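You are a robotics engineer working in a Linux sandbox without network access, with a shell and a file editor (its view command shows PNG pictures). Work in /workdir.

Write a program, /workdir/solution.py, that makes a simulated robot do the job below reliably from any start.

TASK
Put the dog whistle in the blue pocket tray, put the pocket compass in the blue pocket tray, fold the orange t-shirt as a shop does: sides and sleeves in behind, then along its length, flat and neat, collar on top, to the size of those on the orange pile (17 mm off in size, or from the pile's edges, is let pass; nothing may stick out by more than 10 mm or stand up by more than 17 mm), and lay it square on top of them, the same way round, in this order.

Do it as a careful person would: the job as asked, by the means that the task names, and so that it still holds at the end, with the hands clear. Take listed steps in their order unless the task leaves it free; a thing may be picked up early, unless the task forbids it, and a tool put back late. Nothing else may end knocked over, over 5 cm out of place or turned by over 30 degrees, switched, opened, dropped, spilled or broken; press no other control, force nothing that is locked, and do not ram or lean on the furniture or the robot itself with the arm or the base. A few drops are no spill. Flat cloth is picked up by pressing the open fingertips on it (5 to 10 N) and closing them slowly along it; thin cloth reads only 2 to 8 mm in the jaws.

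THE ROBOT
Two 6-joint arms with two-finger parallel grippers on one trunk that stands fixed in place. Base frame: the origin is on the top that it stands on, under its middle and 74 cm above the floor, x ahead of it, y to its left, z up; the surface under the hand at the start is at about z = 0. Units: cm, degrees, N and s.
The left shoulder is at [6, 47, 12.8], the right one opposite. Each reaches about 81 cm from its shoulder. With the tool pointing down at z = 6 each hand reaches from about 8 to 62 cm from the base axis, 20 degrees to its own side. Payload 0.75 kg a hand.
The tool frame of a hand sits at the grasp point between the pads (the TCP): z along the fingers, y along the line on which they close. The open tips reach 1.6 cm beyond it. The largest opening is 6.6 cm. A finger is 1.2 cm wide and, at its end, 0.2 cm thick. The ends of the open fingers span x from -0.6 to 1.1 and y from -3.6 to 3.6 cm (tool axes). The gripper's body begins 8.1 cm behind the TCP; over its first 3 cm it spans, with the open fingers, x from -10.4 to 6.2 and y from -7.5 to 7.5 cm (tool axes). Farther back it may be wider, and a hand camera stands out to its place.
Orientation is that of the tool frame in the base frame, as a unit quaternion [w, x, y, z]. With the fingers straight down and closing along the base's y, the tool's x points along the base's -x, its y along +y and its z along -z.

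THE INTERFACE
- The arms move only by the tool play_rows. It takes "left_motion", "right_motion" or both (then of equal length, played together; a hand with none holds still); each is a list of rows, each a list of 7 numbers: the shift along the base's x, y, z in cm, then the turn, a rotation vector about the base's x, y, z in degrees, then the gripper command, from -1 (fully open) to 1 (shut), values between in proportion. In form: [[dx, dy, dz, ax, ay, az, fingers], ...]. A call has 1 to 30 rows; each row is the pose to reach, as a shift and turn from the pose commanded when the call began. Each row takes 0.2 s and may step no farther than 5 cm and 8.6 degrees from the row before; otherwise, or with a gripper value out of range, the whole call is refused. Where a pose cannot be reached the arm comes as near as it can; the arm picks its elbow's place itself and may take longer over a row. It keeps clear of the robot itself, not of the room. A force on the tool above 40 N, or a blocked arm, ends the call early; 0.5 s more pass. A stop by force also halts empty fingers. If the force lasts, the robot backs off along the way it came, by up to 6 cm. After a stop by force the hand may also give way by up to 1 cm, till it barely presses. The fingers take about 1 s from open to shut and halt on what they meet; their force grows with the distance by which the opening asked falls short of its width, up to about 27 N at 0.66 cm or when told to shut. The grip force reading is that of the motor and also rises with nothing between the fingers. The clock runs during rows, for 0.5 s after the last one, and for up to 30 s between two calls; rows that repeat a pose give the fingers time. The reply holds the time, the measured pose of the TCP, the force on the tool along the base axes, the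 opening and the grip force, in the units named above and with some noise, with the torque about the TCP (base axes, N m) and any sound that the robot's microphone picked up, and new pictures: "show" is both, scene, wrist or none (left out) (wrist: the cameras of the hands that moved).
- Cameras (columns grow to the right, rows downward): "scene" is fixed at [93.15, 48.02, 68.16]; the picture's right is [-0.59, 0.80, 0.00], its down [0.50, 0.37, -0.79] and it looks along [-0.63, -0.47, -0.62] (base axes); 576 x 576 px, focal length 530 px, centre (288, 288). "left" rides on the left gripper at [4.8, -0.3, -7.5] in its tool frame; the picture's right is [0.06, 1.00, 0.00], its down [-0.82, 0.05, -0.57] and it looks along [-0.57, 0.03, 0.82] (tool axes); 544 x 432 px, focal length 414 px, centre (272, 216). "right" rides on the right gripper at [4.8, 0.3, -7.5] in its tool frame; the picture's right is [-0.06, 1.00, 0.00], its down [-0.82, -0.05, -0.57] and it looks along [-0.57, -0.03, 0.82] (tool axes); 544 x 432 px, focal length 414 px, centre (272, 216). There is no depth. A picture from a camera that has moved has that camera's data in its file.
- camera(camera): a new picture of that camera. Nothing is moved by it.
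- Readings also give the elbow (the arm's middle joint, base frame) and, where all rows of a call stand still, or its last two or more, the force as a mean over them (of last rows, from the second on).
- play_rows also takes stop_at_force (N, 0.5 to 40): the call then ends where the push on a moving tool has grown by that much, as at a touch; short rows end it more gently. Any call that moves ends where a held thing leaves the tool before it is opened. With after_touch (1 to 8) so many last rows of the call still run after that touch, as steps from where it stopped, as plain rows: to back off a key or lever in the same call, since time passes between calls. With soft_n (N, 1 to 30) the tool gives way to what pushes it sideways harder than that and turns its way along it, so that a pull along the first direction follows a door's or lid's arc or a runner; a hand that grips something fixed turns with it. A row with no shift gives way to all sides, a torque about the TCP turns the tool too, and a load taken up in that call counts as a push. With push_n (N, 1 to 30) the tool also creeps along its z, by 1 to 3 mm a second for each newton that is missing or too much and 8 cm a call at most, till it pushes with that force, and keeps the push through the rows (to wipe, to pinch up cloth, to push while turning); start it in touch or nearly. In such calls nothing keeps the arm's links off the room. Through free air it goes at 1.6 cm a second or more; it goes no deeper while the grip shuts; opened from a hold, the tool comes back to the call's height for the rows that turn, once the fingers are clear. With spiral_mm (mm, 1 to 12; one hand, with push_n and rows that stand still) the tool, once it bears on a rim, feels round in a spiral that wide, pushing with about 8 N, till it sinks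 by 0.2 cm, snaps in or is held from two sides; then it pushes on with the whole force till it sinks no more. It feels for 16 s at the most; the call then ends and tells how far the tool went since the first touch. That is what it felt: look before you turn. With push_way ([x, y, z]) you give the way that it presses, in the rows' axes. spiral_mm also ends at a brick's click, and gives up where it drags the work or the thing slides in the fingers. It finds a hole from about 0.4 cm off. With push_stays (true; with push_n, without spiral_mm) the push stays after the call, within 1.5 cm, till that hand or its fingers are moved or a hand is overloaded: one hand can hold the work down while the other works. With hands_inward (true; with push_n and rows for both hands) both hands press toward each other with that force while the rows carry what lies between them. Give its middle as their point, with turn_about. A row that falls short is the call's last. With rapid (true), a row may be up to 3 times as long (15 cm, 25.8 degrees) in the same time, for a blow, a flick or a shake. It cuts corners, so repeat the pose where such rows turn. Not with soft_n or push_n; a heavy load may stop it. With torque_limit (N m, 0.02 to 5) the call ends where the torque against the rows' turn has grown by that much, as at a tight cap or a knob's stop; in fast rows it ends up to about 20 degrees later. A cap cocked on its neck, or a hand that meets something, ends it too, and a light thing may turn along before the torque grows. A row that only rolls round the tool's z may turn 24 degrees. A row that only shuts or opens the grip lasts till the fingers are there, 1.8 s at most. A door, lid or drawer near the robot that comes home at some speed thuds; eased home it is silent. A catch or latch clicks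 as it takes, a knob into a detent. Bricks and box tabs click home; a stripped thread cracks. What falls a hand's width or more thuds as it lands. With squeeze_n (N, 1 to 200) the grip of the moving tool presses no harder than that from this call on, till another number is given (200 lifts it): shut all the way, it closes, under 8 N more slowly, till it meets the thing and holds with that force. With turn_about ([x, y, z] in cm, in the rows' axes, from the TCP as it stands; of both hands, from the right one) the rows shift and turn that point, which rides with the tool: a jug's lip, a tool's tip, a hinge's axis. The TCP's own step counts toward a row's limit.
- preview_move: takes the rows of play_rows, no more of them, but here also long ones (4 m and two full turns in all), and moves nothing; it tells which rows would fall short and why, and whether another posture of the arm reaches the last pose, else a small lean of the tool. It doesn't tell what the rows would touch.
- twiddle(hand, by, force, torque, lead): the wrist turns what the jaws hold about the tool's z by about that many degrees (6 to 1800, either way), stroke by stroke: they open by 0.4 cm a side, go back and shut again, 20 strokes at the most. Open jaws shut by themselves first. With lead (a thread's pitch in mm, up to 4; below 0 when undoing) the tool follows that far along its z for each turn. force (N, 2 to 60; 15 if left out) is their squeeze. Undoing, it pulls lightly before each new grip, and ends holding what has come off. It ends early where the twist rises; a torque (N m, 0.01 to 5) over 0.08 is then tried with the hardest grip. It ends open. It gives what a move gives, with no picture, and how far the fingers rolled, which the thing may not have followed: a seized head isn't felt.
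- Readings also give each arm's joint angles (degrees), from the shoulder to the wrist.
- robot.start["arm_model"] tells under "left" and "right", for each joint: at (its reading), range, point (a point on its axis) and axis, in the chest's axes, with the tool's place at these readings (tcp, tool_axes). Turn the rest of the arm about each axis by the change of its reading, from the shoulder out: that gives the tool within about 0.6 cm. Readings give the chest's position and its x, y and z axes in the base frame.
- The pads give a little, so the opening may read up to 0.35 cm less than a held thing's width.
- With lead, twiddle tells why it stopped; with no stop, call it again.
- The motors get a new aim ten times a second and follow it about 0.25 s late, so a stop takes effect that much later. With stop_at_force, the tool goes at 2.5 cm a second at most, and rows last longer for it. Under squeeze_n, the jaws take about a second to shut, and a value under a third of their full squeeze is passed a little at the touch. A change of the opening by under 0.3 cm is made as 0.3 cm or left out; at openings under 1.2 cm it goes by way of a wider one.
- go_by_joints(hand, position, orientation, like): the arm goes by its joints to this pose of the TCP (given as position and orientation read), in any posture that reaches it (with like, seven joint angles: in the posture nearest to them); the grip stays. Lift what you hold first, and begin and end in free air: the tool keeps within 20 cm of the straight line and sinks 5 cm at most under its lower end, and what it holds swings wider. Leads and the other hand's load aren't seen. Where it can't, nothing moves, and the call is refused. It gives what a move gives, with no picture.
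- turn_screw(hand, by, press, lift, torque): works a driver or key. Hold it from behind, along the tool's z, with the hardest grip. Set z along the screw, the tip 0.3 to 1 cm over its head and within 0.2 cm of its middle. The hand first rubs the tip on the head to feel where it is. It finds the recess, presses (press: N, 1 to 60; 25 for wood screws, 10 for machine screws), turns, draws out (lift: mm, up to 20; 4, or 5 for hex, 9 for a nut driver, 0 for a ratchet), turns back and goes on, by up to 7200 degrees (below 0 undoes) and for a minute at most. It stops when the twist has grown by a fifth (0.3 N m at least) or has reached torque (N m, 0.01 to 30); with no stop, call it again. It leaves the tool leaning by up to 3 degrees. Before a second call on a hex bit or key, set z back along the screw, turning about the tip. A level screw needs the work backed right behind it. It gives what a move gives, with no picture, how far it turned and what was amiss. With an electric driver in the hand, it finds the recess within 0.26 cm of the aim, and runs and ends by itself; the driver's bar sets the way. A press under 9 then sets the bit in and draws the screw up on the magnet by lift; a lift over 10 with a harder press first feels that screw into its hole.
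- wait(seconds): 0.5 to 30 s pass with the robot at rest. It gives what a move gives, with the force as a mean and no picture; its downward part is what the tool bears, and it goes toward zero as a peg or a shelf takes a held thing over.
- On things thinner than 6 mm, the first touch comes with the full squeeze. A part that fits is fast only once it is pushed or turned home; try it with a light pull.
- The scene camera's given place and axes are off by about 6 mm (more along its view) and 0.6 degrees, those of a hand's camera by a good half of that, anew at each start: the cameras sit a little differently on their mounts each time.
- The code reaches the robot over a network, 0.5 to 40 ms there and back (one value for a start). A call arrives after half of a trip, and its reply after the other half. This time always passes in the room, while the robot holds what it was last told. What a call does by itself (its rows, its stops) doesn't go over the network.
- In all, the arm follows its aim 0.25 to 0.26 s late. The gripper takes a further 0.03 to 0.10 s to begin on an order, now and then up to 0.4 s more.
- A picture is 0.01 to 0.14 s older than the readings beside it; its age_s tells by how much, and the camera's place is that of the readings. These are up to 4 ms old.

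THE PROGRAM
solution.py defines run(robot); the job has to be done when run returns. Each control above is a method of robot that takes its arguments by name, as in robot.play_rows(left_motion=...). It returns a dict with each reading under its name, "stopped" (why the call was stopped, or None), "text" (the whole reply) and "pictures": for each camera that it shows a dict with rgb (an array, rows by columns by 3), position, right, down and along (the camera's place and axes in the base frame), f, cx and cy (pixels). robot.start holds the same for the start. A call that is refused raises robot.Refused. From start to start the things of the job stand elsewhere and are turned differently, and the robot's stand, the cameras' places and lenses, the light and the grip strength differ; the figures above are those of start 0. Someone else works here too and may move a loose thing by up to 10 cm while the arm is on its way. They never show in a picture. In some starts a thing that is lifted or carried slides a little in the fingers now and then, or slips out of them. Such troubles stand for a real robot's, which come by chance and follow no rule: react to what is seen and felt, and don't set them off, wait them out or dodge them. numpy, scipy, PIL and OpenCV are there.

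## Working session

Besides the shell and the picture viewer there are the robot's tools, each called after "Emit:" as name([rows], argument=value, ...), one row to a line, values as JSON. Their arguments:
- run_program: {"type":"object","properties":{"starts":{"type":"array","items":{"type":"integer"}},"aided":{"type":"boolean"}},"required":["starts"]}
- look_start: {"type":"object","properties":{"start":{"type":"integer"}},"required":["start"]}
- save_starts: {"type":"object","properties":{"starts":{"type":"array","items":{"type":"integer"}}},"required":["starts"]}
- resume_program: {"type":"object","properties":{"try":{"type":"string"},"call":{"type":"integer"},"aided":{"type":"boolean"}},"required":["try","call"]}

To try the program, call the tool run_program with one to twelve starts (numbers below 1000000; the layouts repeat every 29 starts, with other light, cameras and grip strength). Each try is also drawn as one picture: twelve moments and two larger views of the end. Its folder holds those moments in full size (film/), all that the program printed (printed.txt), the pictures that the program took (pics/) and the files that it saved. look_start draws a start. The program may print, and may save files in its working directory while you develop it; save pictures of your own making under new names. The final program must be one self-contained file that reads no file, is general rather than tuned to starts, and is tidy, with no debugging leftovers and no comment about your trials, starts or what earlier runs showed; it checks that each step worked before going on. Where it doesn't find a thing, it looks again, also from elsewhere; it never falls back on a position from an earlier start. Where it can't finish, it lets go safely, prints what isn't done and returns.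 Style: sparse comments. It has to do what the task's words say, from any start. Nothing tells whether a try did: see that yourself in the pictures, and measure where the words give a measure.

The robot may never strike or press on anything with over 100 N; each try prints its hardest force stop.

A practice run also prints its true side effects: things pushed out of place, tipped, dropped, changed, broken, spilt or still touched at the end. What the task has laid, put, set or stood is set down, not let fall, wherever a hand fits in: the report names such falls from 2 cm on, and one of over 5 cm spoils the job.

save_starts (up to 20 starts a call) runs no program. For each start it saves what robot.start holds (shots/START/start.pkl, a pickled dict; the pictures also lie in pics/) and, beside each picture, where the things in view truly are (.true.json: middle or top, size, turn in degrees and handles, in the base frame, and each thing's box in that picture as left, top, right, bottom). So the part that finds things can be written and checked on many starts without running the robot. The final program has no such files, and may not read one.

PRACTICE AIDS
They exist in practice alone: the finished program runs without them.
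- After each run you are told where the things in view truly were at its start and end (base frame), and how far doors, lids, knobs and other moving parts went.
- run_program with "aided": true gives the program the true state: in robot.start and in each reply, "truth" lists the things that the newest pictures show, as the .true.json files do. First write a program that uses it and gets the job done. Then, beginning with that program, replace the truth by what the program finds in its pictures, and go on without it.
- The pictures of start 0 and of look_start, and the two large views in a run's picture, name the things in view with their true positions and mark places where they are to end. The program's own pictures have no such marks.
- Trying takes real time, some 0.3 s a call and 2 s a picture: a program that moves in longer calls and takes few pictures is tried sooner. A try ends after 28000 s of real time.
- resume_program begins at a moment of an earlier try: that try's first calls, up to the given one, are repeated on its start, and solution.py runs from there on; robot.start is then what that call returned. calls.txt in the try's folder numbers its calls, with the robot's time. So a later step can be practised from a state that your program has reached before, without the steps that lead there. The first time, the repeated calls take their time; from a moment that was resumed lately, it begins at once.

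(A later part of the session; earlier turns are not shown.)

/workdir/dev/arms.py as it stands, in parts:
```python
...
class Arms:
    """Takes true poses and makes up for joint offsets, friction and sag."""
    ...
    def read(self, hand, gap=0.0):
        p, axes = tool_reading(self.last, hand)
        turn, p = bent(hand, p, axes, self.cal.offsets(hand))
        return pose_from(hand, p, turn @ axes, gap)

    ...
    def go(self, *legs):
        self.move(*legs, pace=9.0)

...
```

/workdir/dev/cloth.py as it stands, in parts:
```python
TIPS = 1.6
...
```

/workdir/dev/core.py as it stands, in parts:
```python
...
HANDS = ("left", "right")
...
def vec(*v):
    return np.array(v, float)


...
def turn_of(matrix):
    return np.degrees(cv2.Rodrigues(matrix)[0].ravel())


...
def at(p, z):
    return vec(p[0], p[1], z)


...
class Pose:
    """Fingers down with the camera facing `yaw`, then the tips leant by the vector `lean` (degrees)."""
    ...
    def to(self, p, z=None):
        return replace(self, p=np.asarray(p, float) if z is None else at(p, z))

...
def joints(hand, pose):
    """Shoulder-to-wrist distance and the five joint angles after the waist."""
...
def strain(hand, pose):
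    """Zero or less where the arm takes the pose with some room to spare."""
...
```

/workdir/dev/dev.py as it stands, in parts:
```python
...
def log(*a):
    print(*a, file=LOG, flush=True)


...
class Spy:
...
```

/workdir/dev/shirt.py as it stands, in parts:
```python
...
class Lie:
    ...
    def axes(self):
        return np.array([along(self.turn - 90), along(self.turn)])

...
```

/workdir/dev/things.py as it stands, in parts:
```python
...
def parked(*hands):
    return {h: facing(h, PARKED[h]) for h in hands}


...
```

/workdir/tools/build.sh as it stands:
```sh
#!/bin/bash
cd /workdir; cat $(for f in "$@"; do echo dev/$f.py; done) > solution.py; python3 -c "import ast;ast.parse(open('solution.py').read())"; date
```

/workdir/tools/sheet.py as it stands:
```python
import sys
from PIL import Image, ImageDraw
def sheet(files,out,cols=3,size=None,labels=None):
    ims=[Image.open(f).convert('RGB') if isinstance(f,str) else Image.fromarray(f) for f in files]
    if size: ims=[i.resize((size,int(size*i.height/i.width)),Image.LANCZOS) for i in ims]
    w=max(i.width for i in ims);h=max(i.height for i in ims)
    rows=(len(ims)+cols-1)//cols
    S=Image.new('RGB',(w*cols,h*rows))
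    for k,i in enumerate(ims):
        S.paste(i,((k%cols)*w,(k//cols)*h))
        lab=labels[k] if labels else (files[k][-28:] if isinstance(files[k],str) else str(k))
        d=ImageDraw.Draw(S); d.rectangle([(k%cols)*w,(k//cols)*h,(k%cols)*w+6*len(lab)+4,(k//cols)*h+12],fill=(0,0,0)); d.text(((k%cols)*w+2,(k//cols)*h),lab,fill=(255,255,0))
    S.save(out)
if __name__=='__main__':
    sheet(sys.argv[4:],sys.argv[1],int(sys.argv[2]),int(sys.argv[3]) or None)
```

```bash
cd /workdir; for k in 21 3 22 1 26 11; do echo "--- $k"; grep '^\* [pwf][iao]\|push r\|STOP' runs/017_start$k/log.txt | sed 's/Pose.*//' | cut -c1-150; done
```

```text
--- 21
* piles [([31.1, -27.0, 3.1], 93.0, 0), ([30.0, -27.6, 1.0], 91.0, 0)]
* force 4 
 t=8.9 r=17 push r p=[ 31.9 -13.1   5. ] e=[0. 0. 0.] tr=[ 0.2 -0.  -0.1] F=[ -6. -12.   7.] w=6.61
* wanted [ 30.4 -13. ] 108.0
* piles [([31.2, -13.9, 3.1], 108.0, 0), ([30.3, -15.4, 1.0], 104.0, 0)]
* wanted [ 34.3 -23.4]
* piles [([33.4, -24.4, 3.1], 103.0, 0), ([32.1, -25.6, 1.0], 97.0, 0)]
--- 3
* piles [([31.7, -48.0, 3.1], 101.0, 0), ([30.6, -49.3, 1.0], 98.0, 0)]
* force 4 
 t=8.5 r=16 push r p=[ 30.6 -34.4   5.1] e=[0. 0. 0.] tr=[-0.  -0.1 -0. ] F=[ -8. -10.   7.] w=6.6
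* wanted [ 29.  -34.3] 116.0
* piles [([29.4, -35.0, 3.1], 116.0, 0), ([28.8, -35.6, 1.0], 113.0, 0)]
* wanted [ 33.8 -44. ]
* piles [([33.6, -44.5, 3.1], 115.0, 0), ([32.8, -44.6, 1.0], 115.0, 0)]
--- 22
* piles [([30.1, -26.9, 3.1], 103.0, 0), ([29.0, -28.1, 1.0], 100.0, 0)]
* force 8 
 t=8.4 r=16 push r p=[ 28.7 -13.2   4.8] e=[0. 0. 0.] tr=[ 0.1 -0.  -0.2] F=[ -4. -16.  11.] w=6.61
* wanted [ 27.  -13.3] 118.0
* piles [([27.5, -13.5, 3.1], 117.0, 0), ([26.8, -14.1, 1.0], 114.0, 0)]
* wanted [ 32.  -22.4]
* piles [([31.8, -21.8, 3.1], 120.0, 0), ([31.0, -22.0, 1.0], 119.0, 0)]
--- 1
* piles [([32.8, -49.3, 3.1], 95.0, 0), ([31.6, -50.0, 1.0], 93.0, 0)]
* force 8 
 t=8.7 r=17 push r p=[ 33.2 -35.4   5.1] e=[0. 0. 0.] tr=[ 0.  -0.1  0. ] F=[ -9. -10.  14.] w=6.6
* wanted [ 31.6 -35.4] 110.0
* piles [([32.1, -36.0, 3.1], 110.0, 0), ([31.3, -36.9, 1.0], 108.0, 0)]
* wanted [ 35.5 -45.4]
* piles [([35.6, -45.8, 3.1], 110.0, 0), ([34.5, -46.2, 1.0], 110.0, 0)]
--- 26
* piles [([28.7, -23.6, 3.1], 87.0, 0), ([27.7, -23.7, 1.0], 85.0, 0)]
* force 14 
 t=8.4 r=16 push r p=[31.3 -9.8  5. ] e=[0. 0. 0.] tr=[ 0.2 -0.1 -0. ] F=[ -6. -17.  17.] w=6.6
* wanted [29.4 -9.6] 102.0
* piles [([30.3, -10.4, 3.1], 103.0, 0), ([29.2, -11.8, 1.0], 100.0, 0)]
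* wanted [ 32.5 -20.1]
* piles [([32.7, -21.5, 3.1], 104.0, 0), ([31.4, -22.3, 1.0], 103.0, 0)]
--- 11
* piles [([27.7, -24.9, 3.1], 102.0, 0), ([26.7, -26.1, 1.0], 100.0, 0)]
* force 14 
 t=8.7 r=18 push r p=[ 26.6 -10.9   5.1] e=[0. 0. 0.] tr=[ 0.1  0.  -0.1] F=[ -5. -17.  18.] w=6.55
* wanted [ 24.8 -11.2] 117.0
* piles [([25.5, -11.3, 3.1], 117.0, 0), ([24.9, -11.9, 1.0], 114.0, 0)]
* wanted [ 30.  -20.2]
* piles [([29.9, -19.8, 3.1], 119.0, 0), ([29.0, -20.1, 1.0], 119.0, 0)]
```

```bash
cd /workdir
cat > /tmp/t2.py <<'E'
exec(open('/workdir/tools/lib.py').read())
for yc in (6,13):
  for x in (15,19,25,40,50,54):
    for h,side in zip(HANDS,(1,-1)):
        s=''
        for tilt in (15,30,45):
            inward=vec(0,-side);g=vec(x,yc+side*8)
            q=Pose(at(g,1),0,tilt*inward,0);q=q.to(at(g,1)-TIPS*q.axes()[:,2]);j=joints(h,q)
            s+=f' | {tilt}: s={strain(h,q):4.0f} d={j[0]:.0f} tw={j[3]:4.0f} b={j[4]:3.0f} r={j[5]:4.0f}'
        print(yc,x,h[0],s)
E
OMP_NUM_THREADS=1 python /tmp/t2.py
```

```text
6 15 l  | 15: s= -20 d=30 tw=  -9 b= 32 r= -65 | 30: s=  -3 d=25 tw= -45 b= 15 r= -27 | 45: s=  41 d=20 tw=-126 b= 23 r=  58
6 15 r  | 15: s=  -3 d=41 tw=   5 b= 41 r=  74 | 30: s=  -7 d=36 tw=  23 b= 19 r=  55 | 45: s=  36 d=31 tw= 121 b= 14 r= -44
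6 19 l  | 15: s= -22 d=32 tw= -11 b= 34 r= -56 | 30: s=  -8 d=27 tw= -48 b= 20 r= -17 | 45: s=  25 d=22 tw=-110 b= 26 r=  50
6 19 r  | 15: s= -19 d=42 tw=   7 b= 42 r=  67 | 30: s= -10 d=37 tw=  28 b= 22 r=  45 | 45: s=  21 d=33 tw= 106 b= 17 r= -33
6 25 l  | 15: s= -26 d=35 tw= -14 b= 38 r= -45 | 30: s= -14 d=30 tw= -48 b= 26 r=  -9 | 45: s=   9 d=26 tw= -94 b= 31 r=  41
6 25 r  | 15: s= -33 d=45 tw=   9 b= 45 r=  59 | 30: s= -15 d=40 tw=  32 b= 27 r=  35 | 45: s=   4 d=35 tw=  89 b= 22 r= -23
6 40 l  | 15: s= -38 d=45 tw= -15 b= 50 r= -30 | 30: s= -29 d=41 tw= -39 b= 41 r=  -6 | 45: s= -17 d=39 tw= -68 b= 43 r=  25
6 40 r  | 15: s= -23 d=53 tw=  11 b= 59 r=  44 | 30: s= -29 d=49 tw=  31 b= 43 r=  26 | 45: s= -22 d=45 tw=  63 b= 37 r=  -6
6 50 l  | 15: s= -23 d=53 tw= -14 b= 63 r= -26 | 30: s= -28 d=50 tw= -34 b= 53 r=  -8 | 45: s= -27 d=48 tw= -57 b= 52 r=  14
6 50 r  | 15: s=   5 d=60 tw=  11 b= 79 r=  41 | 30: s=  -9 d=56 tw=  28 b= 58 r=  27 | 45: s= -17 d=53 tw=  51 b= 49 r=   4
6 54 l  | 15: s= -10 d=56 tw= -14 b= 70 r= -26 | 30: s= -21 d=53 tw= -32 b= 59 r= -11 | 45: s= -21 d=51 tw= -53 b= 56 r=   9
6 54 r  | 15: s=  17 d=63 tw=  12 b= 89 r=  40 | 30: s=   3 d=59 tw=  26 b= 69 r=  29 | 45: s=  -8 d=57 tw=  47 b= 55 r=  10
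13 15 l  | 15: s= -16 d=24 tw= -12 b= 31 r= -57 | 30: s=  -5 d=19 tw= -53 b= 19 r= -11 | 45: s=  27 d=14 tw=-112 b= 29 r=  56
13 15 r  | 15: s=  -1 d=48 tw=   4 b= 48 r=  77 | 30: s=  -0 d=43 tw=  15 b= 25 r=  66 | 45: s=  10 d=38 tw=  95 b= 10 r= -15
13 19 l  | 15: s= -19 d=26 tw= -15 b= 33 r= -46 | 30: s= -10 d=21 tw= -54 b= 24 r=  -2 | 45: s=  15 d=17 tw=-100 b= 34 r=  52
13 19 r  | 15: s= -16 d=49 tw=   5 b= 50 r=  71 | 30: s= -15 d=44 tw=  19 b= 27 r=  58 | 45: s=  -0 d=39 tw=  85 b= 14 r=  -9
13 25 l  | 15: s= -24 d=29 tw= -17 b= 36 r= -34 | 30: s= -18 d=25 tw= -52 b= 30 r=   5 | 45: s=   1 d=22 tw= -86 b= 38 r=  47
13 25 r  | 15: s= -28 d=51 tw=   7 b= 53 r=  64 | 30: s= -20 d=46 tw=  23 b= 32 r=  48 | 45: s=  -8 d=41 tw=  74 b= 20 r=  -3
13 40 l  | 15: s= -36 d=41 tw= -17 b= 48 r= -20 | 30: s= -31 d=38 tw= -42 b= 43 r=   6 | 45: s= -19 d=36 tw= -66 b= 48 r=  32
13 40 r  | 15: s=  -1 d=58 tw=   9 b= 71 r=  52 | 30: s= -19 d=54 tw=  25 b= 49 r=  37 | 45: s= -23 d=50 tw=  54 b= 36 r=   9
13 50 l  | 15: s= -31 d=49 tw= -16 b= 59 r= -17 | 30: s= -32 d=47 tw= -36 b= 54 r=   1 | 45: s= -29 d=45 tw= -56 b= 56 r=  21
13 50 r  | 15: s=  24 d=65 tw=  10 b= 87 r=  47 | 30: s=   9 d=61 tw=  22 b= 76 r=  42 | 45: s=  -4 d=57 tw=  44 b= 51 r=  19
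13 54 l  | 15: s= -22 d=53 tw= -15 b= 65 r= -17 | 30: s= -26 d=51 tw= -34 b= 59 r=  -1 | 45: s= -24 d=49 tw= -53 b= 60 r=  16
13 54 r  | 15: s=  36 d=67 tw=  11 b= 87 r=  45 | 30: s=  21 d=64 tw=  23 b= 77 r=  39 | 45: s=   9 d=61 tw=  38 b= 65 r=  29
```

```bash
cd /workdir; cat > dev/e14.py <<'E'


def probe(A, hand, poses):
    p0, a0 = A.sent[hand]
    rows = [[*map(float, q.p - p0), *map(float, turn_of(q.axes() @ a0.T)), 0.0] for q in poses]
    try:
        r = A.robot.preview_move(**{hand + '_motion': rows})
    except Exception as e:
        return 'REFUSED ' + str(e)
    return r['text']


def trial(robot):
    A = Arms(Spy(robot))
    A.go(parked(*HANDS))
    for yaw in (-90, 0, 90, 180):
        A.go({'right': Pose(vec(26, -8, 14), yaw * 0.8 + 12, vec(0, 0), 3)})
        for lean in (0, 22):
            for y in (-8, 0, 6):
                xs = [22] + list(np.arange(19, 4, -1.0))
                t = probe(A, 'right', [Pose(vec(x, y, 2), yaw, vec(0, lean), 3) for x in xs])
                log('*', yaw, lean, y, t.replace('\n', ' ')[:330])
    A.go(parked(*HANDS))
    for yaw in (-90, 0, 90):
        for lean in (0, -20):
            t = probe(A, 'right', [Pose(vec(x, -47, 5), yaw, vec(lean, 0), 3) for x in np.arange(30, 12, -1.0)])
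            log('* base', yaw, lean, t.replace('\n', ' ')[:330])
E
tools/build.sh core cal arms see things shirt cloth fold dev e14
```

```text
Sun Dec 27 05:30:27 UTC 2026
```

Emit:
run_program(starts=[24], aided=true)

```text
start 24: the program ran to its end; ended at 10 s after 36 calls; force stops 0; side effects: none; picture: runs/018_start24/film.png
truly, at the start (base frame, cm): dog whistle middle [48.0, -32.0, 0.9], turned 93.0 degrees; blue pocket tray top [52.6, -47.9, 0.4], turned 76.0 degrees; pocket compass middle [27.7, -20.2, 0.9], turned 90.0 degrees; orange t-shirt middle [39.6, 18.3, 2.2], its own corners (two of the hem, then the upper outer ends) [[43.3, 15.6, 0.1], [40.6, 19.6, 2.2], [46.5, 10.2, 0.3], [44.2, 25.0, 0.1]], the middle of its top edge [28.3, 12.7, 0.4], 24% lying open; folded orange t-shirt middle [31.5, -52.4, 3.1], turned 87.0 degrees; folded orange t-shirt middle [30.5, -52.4, 1.0], turned 84.0 degrees; pocket tray middle [52.6, -47.9, 1.4], turned 76.0 degrees
truly, at the end (base frame, cm): dog whistle middle [48.0, -32.0, 0.9], turned 93.0 degrees; blue pocket tray top [52.6, -47.9, 0.4], turned 76.0 degrees; pocket compass middle [27.7, -20.2, 0.9], turned 90.0 degrees; orange t-shirt middle [39.6, 18.3, 2.2], its own corners (two of the hem, then the upper outer ends) [[43.3, 15.6, 0.1], [40.6, 19.6, 2.2], [46.5, 10.2, 0.3], [44.2, 25.0, 0.1]], the middle of its top edge [28.3, 12.7, 0.4], 24% lying open; folded orange t-shirt middle [31.5, -52.4, 3.1], turned 87.0 degrees; folded orange t-shirt middle [30.5, -52.4, 1.0], turned 84.0 degrees; pocket tray middle [52.6, -47.9, 1.4], turned 76.0 degrees
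```

```bash
cd /workdir; grep '^\*' runs/018_start24/log.txt | cut -c1-300 | head -3;  grep '^\*' runs/018_start24/log.txt | cut -c1-130 | tail -27
```

```text
* -90 0 -8 right hand would fall short: row 14, 15, 16 (row 14: joint 6 at its end (1 is at the shoulder); short by 0.8 cm and 1.0 degrees; no clear posture reaches the last pose from here; it does with the tool turned by [0.0, 15.0, 0.0] degrees about the base axes)
* -90 0 0 right hand would fall short: row 11, 12, 13, 14, 15, 16 (row 11: the arm would meet the robot's body; short by 0.5 cm and 0.0 degrees; no clear posture reaches the last pose from here)
* -90 0 6 right hand would fall short: row 13, 14, 15, 16 (row 13: joint 6 at its end (1 is at the shoulder); short by 1.1 cm and 1.0 degrees; no clear posture reaches the last pose from here; it does with the tool turned by [0.0, 30.0, 0.0] degrees about the base axes)
* -90 22 -8 right hand would fall short: row 16 (row 16: joint 6 at its end (1 is at the shoulder); short by 1.1 cm and 1.0 degree
* -90 22 0 right hand would fall short: row 12, 13, 14, 15, 16 (row 12: the arm would meet the robot's body; short by 1.1 cm and 0
* -90 22 6 right hand would fall short: row 11, 12, 13, 14, 15, 16 (row 11: the arm would meet the robot's body; short by 0.4 cm a
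* 0 0 -8 every row is in reach
* 0 0 0 right hand would fall short: row 13, 14, 15, 16 (row 13: the arm would meet the robot's body; short by 0.5 cm and 0.0 degr
* 0 0 6 right hand would fall short: row 16 (row 16: the arm would meet the robot's body; short by 1.1 cm and 0.0 degrees; no clea
* 0 22 -8 every row is in reach
* 0 22 0 right hand would fall short: row 14, 15, 16 (row 14: the arm would meet the robot's body; short by 1.0 cm and 0.0 degrees
* 0 22 6 right hand would fall short: row 14, 15, 16 (row 14: the arm would meet the robot's body; short by 0.7 cm and 0.0 degrees
* 90 0 -8 every row is in reach
* 90 0 0 right hand would fall short: row 11, 12, 13, 14, 15, 16 (row 11: the arm would meet the robot's body; short by 0.5 cm and
* 90 0 6 right hand would fall short: row 15, 16 (row 15: the arm would meet the robot's body; short by 0.5 cm and 0.0 degrees; no
* 90 22 -8 every row is in reach
* 90 22 0 right hand would fall short: row 11, 12, 13, 14, 15, 16 (row 11: the arm would meet the robot's body; short by 0.7 cm an
* 90 22 6 right hand would fall short: row 12, 13, 14, 15, 16 (row 12: the arm would meet the robot's body; short by 1.2 cm and 0.
* 180 0 -8 every row is in reach
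* 180 0 0 right hand would fall short: row 10, 11, 12, 13, 14, 15, 16 (row 10: the arm would meet the robot's body; short by 1.1 c
* 180 0 6 right hand would fall short: row 15, 16 (row 15: the arm would meet the robot's body; short by 0.4 cm and 0.0 degrees; n
* 180 22 -8 every row is in reach
* 180 22 0 right hand would fall short: row 11, 12, 13, 14, 15, 16 (row 11: the arm would meet the robot's body; short by 0.7 cm a
* 180 22 6 right hand would fall short: row 9, 10, 11, 12, 13, 14, 15, 16 (row 9: the arm would meet the robot's body; short by 0.
* base -90 0 right hand would fall short: row 9, 10, 11, 12, 13, 14, 15, 16, 17, 18 (row 9: the arm would meet the robot's body; s
* base -90 -20 right hand would fall short: row 11, 12, 13, 14, 15, 16, 17, 18 (row 11: the arm would meet the robot's body; short
* base 0 0 right hand would fall short: row 13, 14, 15, 16, 17, 18 (row 13: the arm would meet the robot's body; short by 0.7 cm a
* base 0 -20 right hand would fall short: row 14, 15, 16, 17, 18 (row 14: the arm would meet the robot's body; short by 1.3 cm and
* base 90 0 right hand would fall short: row 9, 10, 11, 12, 13, 14, 15, 16, 17, 18 (row 9: the arm would meet the robot's body; sh
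* base 90 -20 right hand would fall short: row 11, 12, 13, 14, 15, 16, 17, 18 (row 11: the arm would meet the robot's body; short 
```

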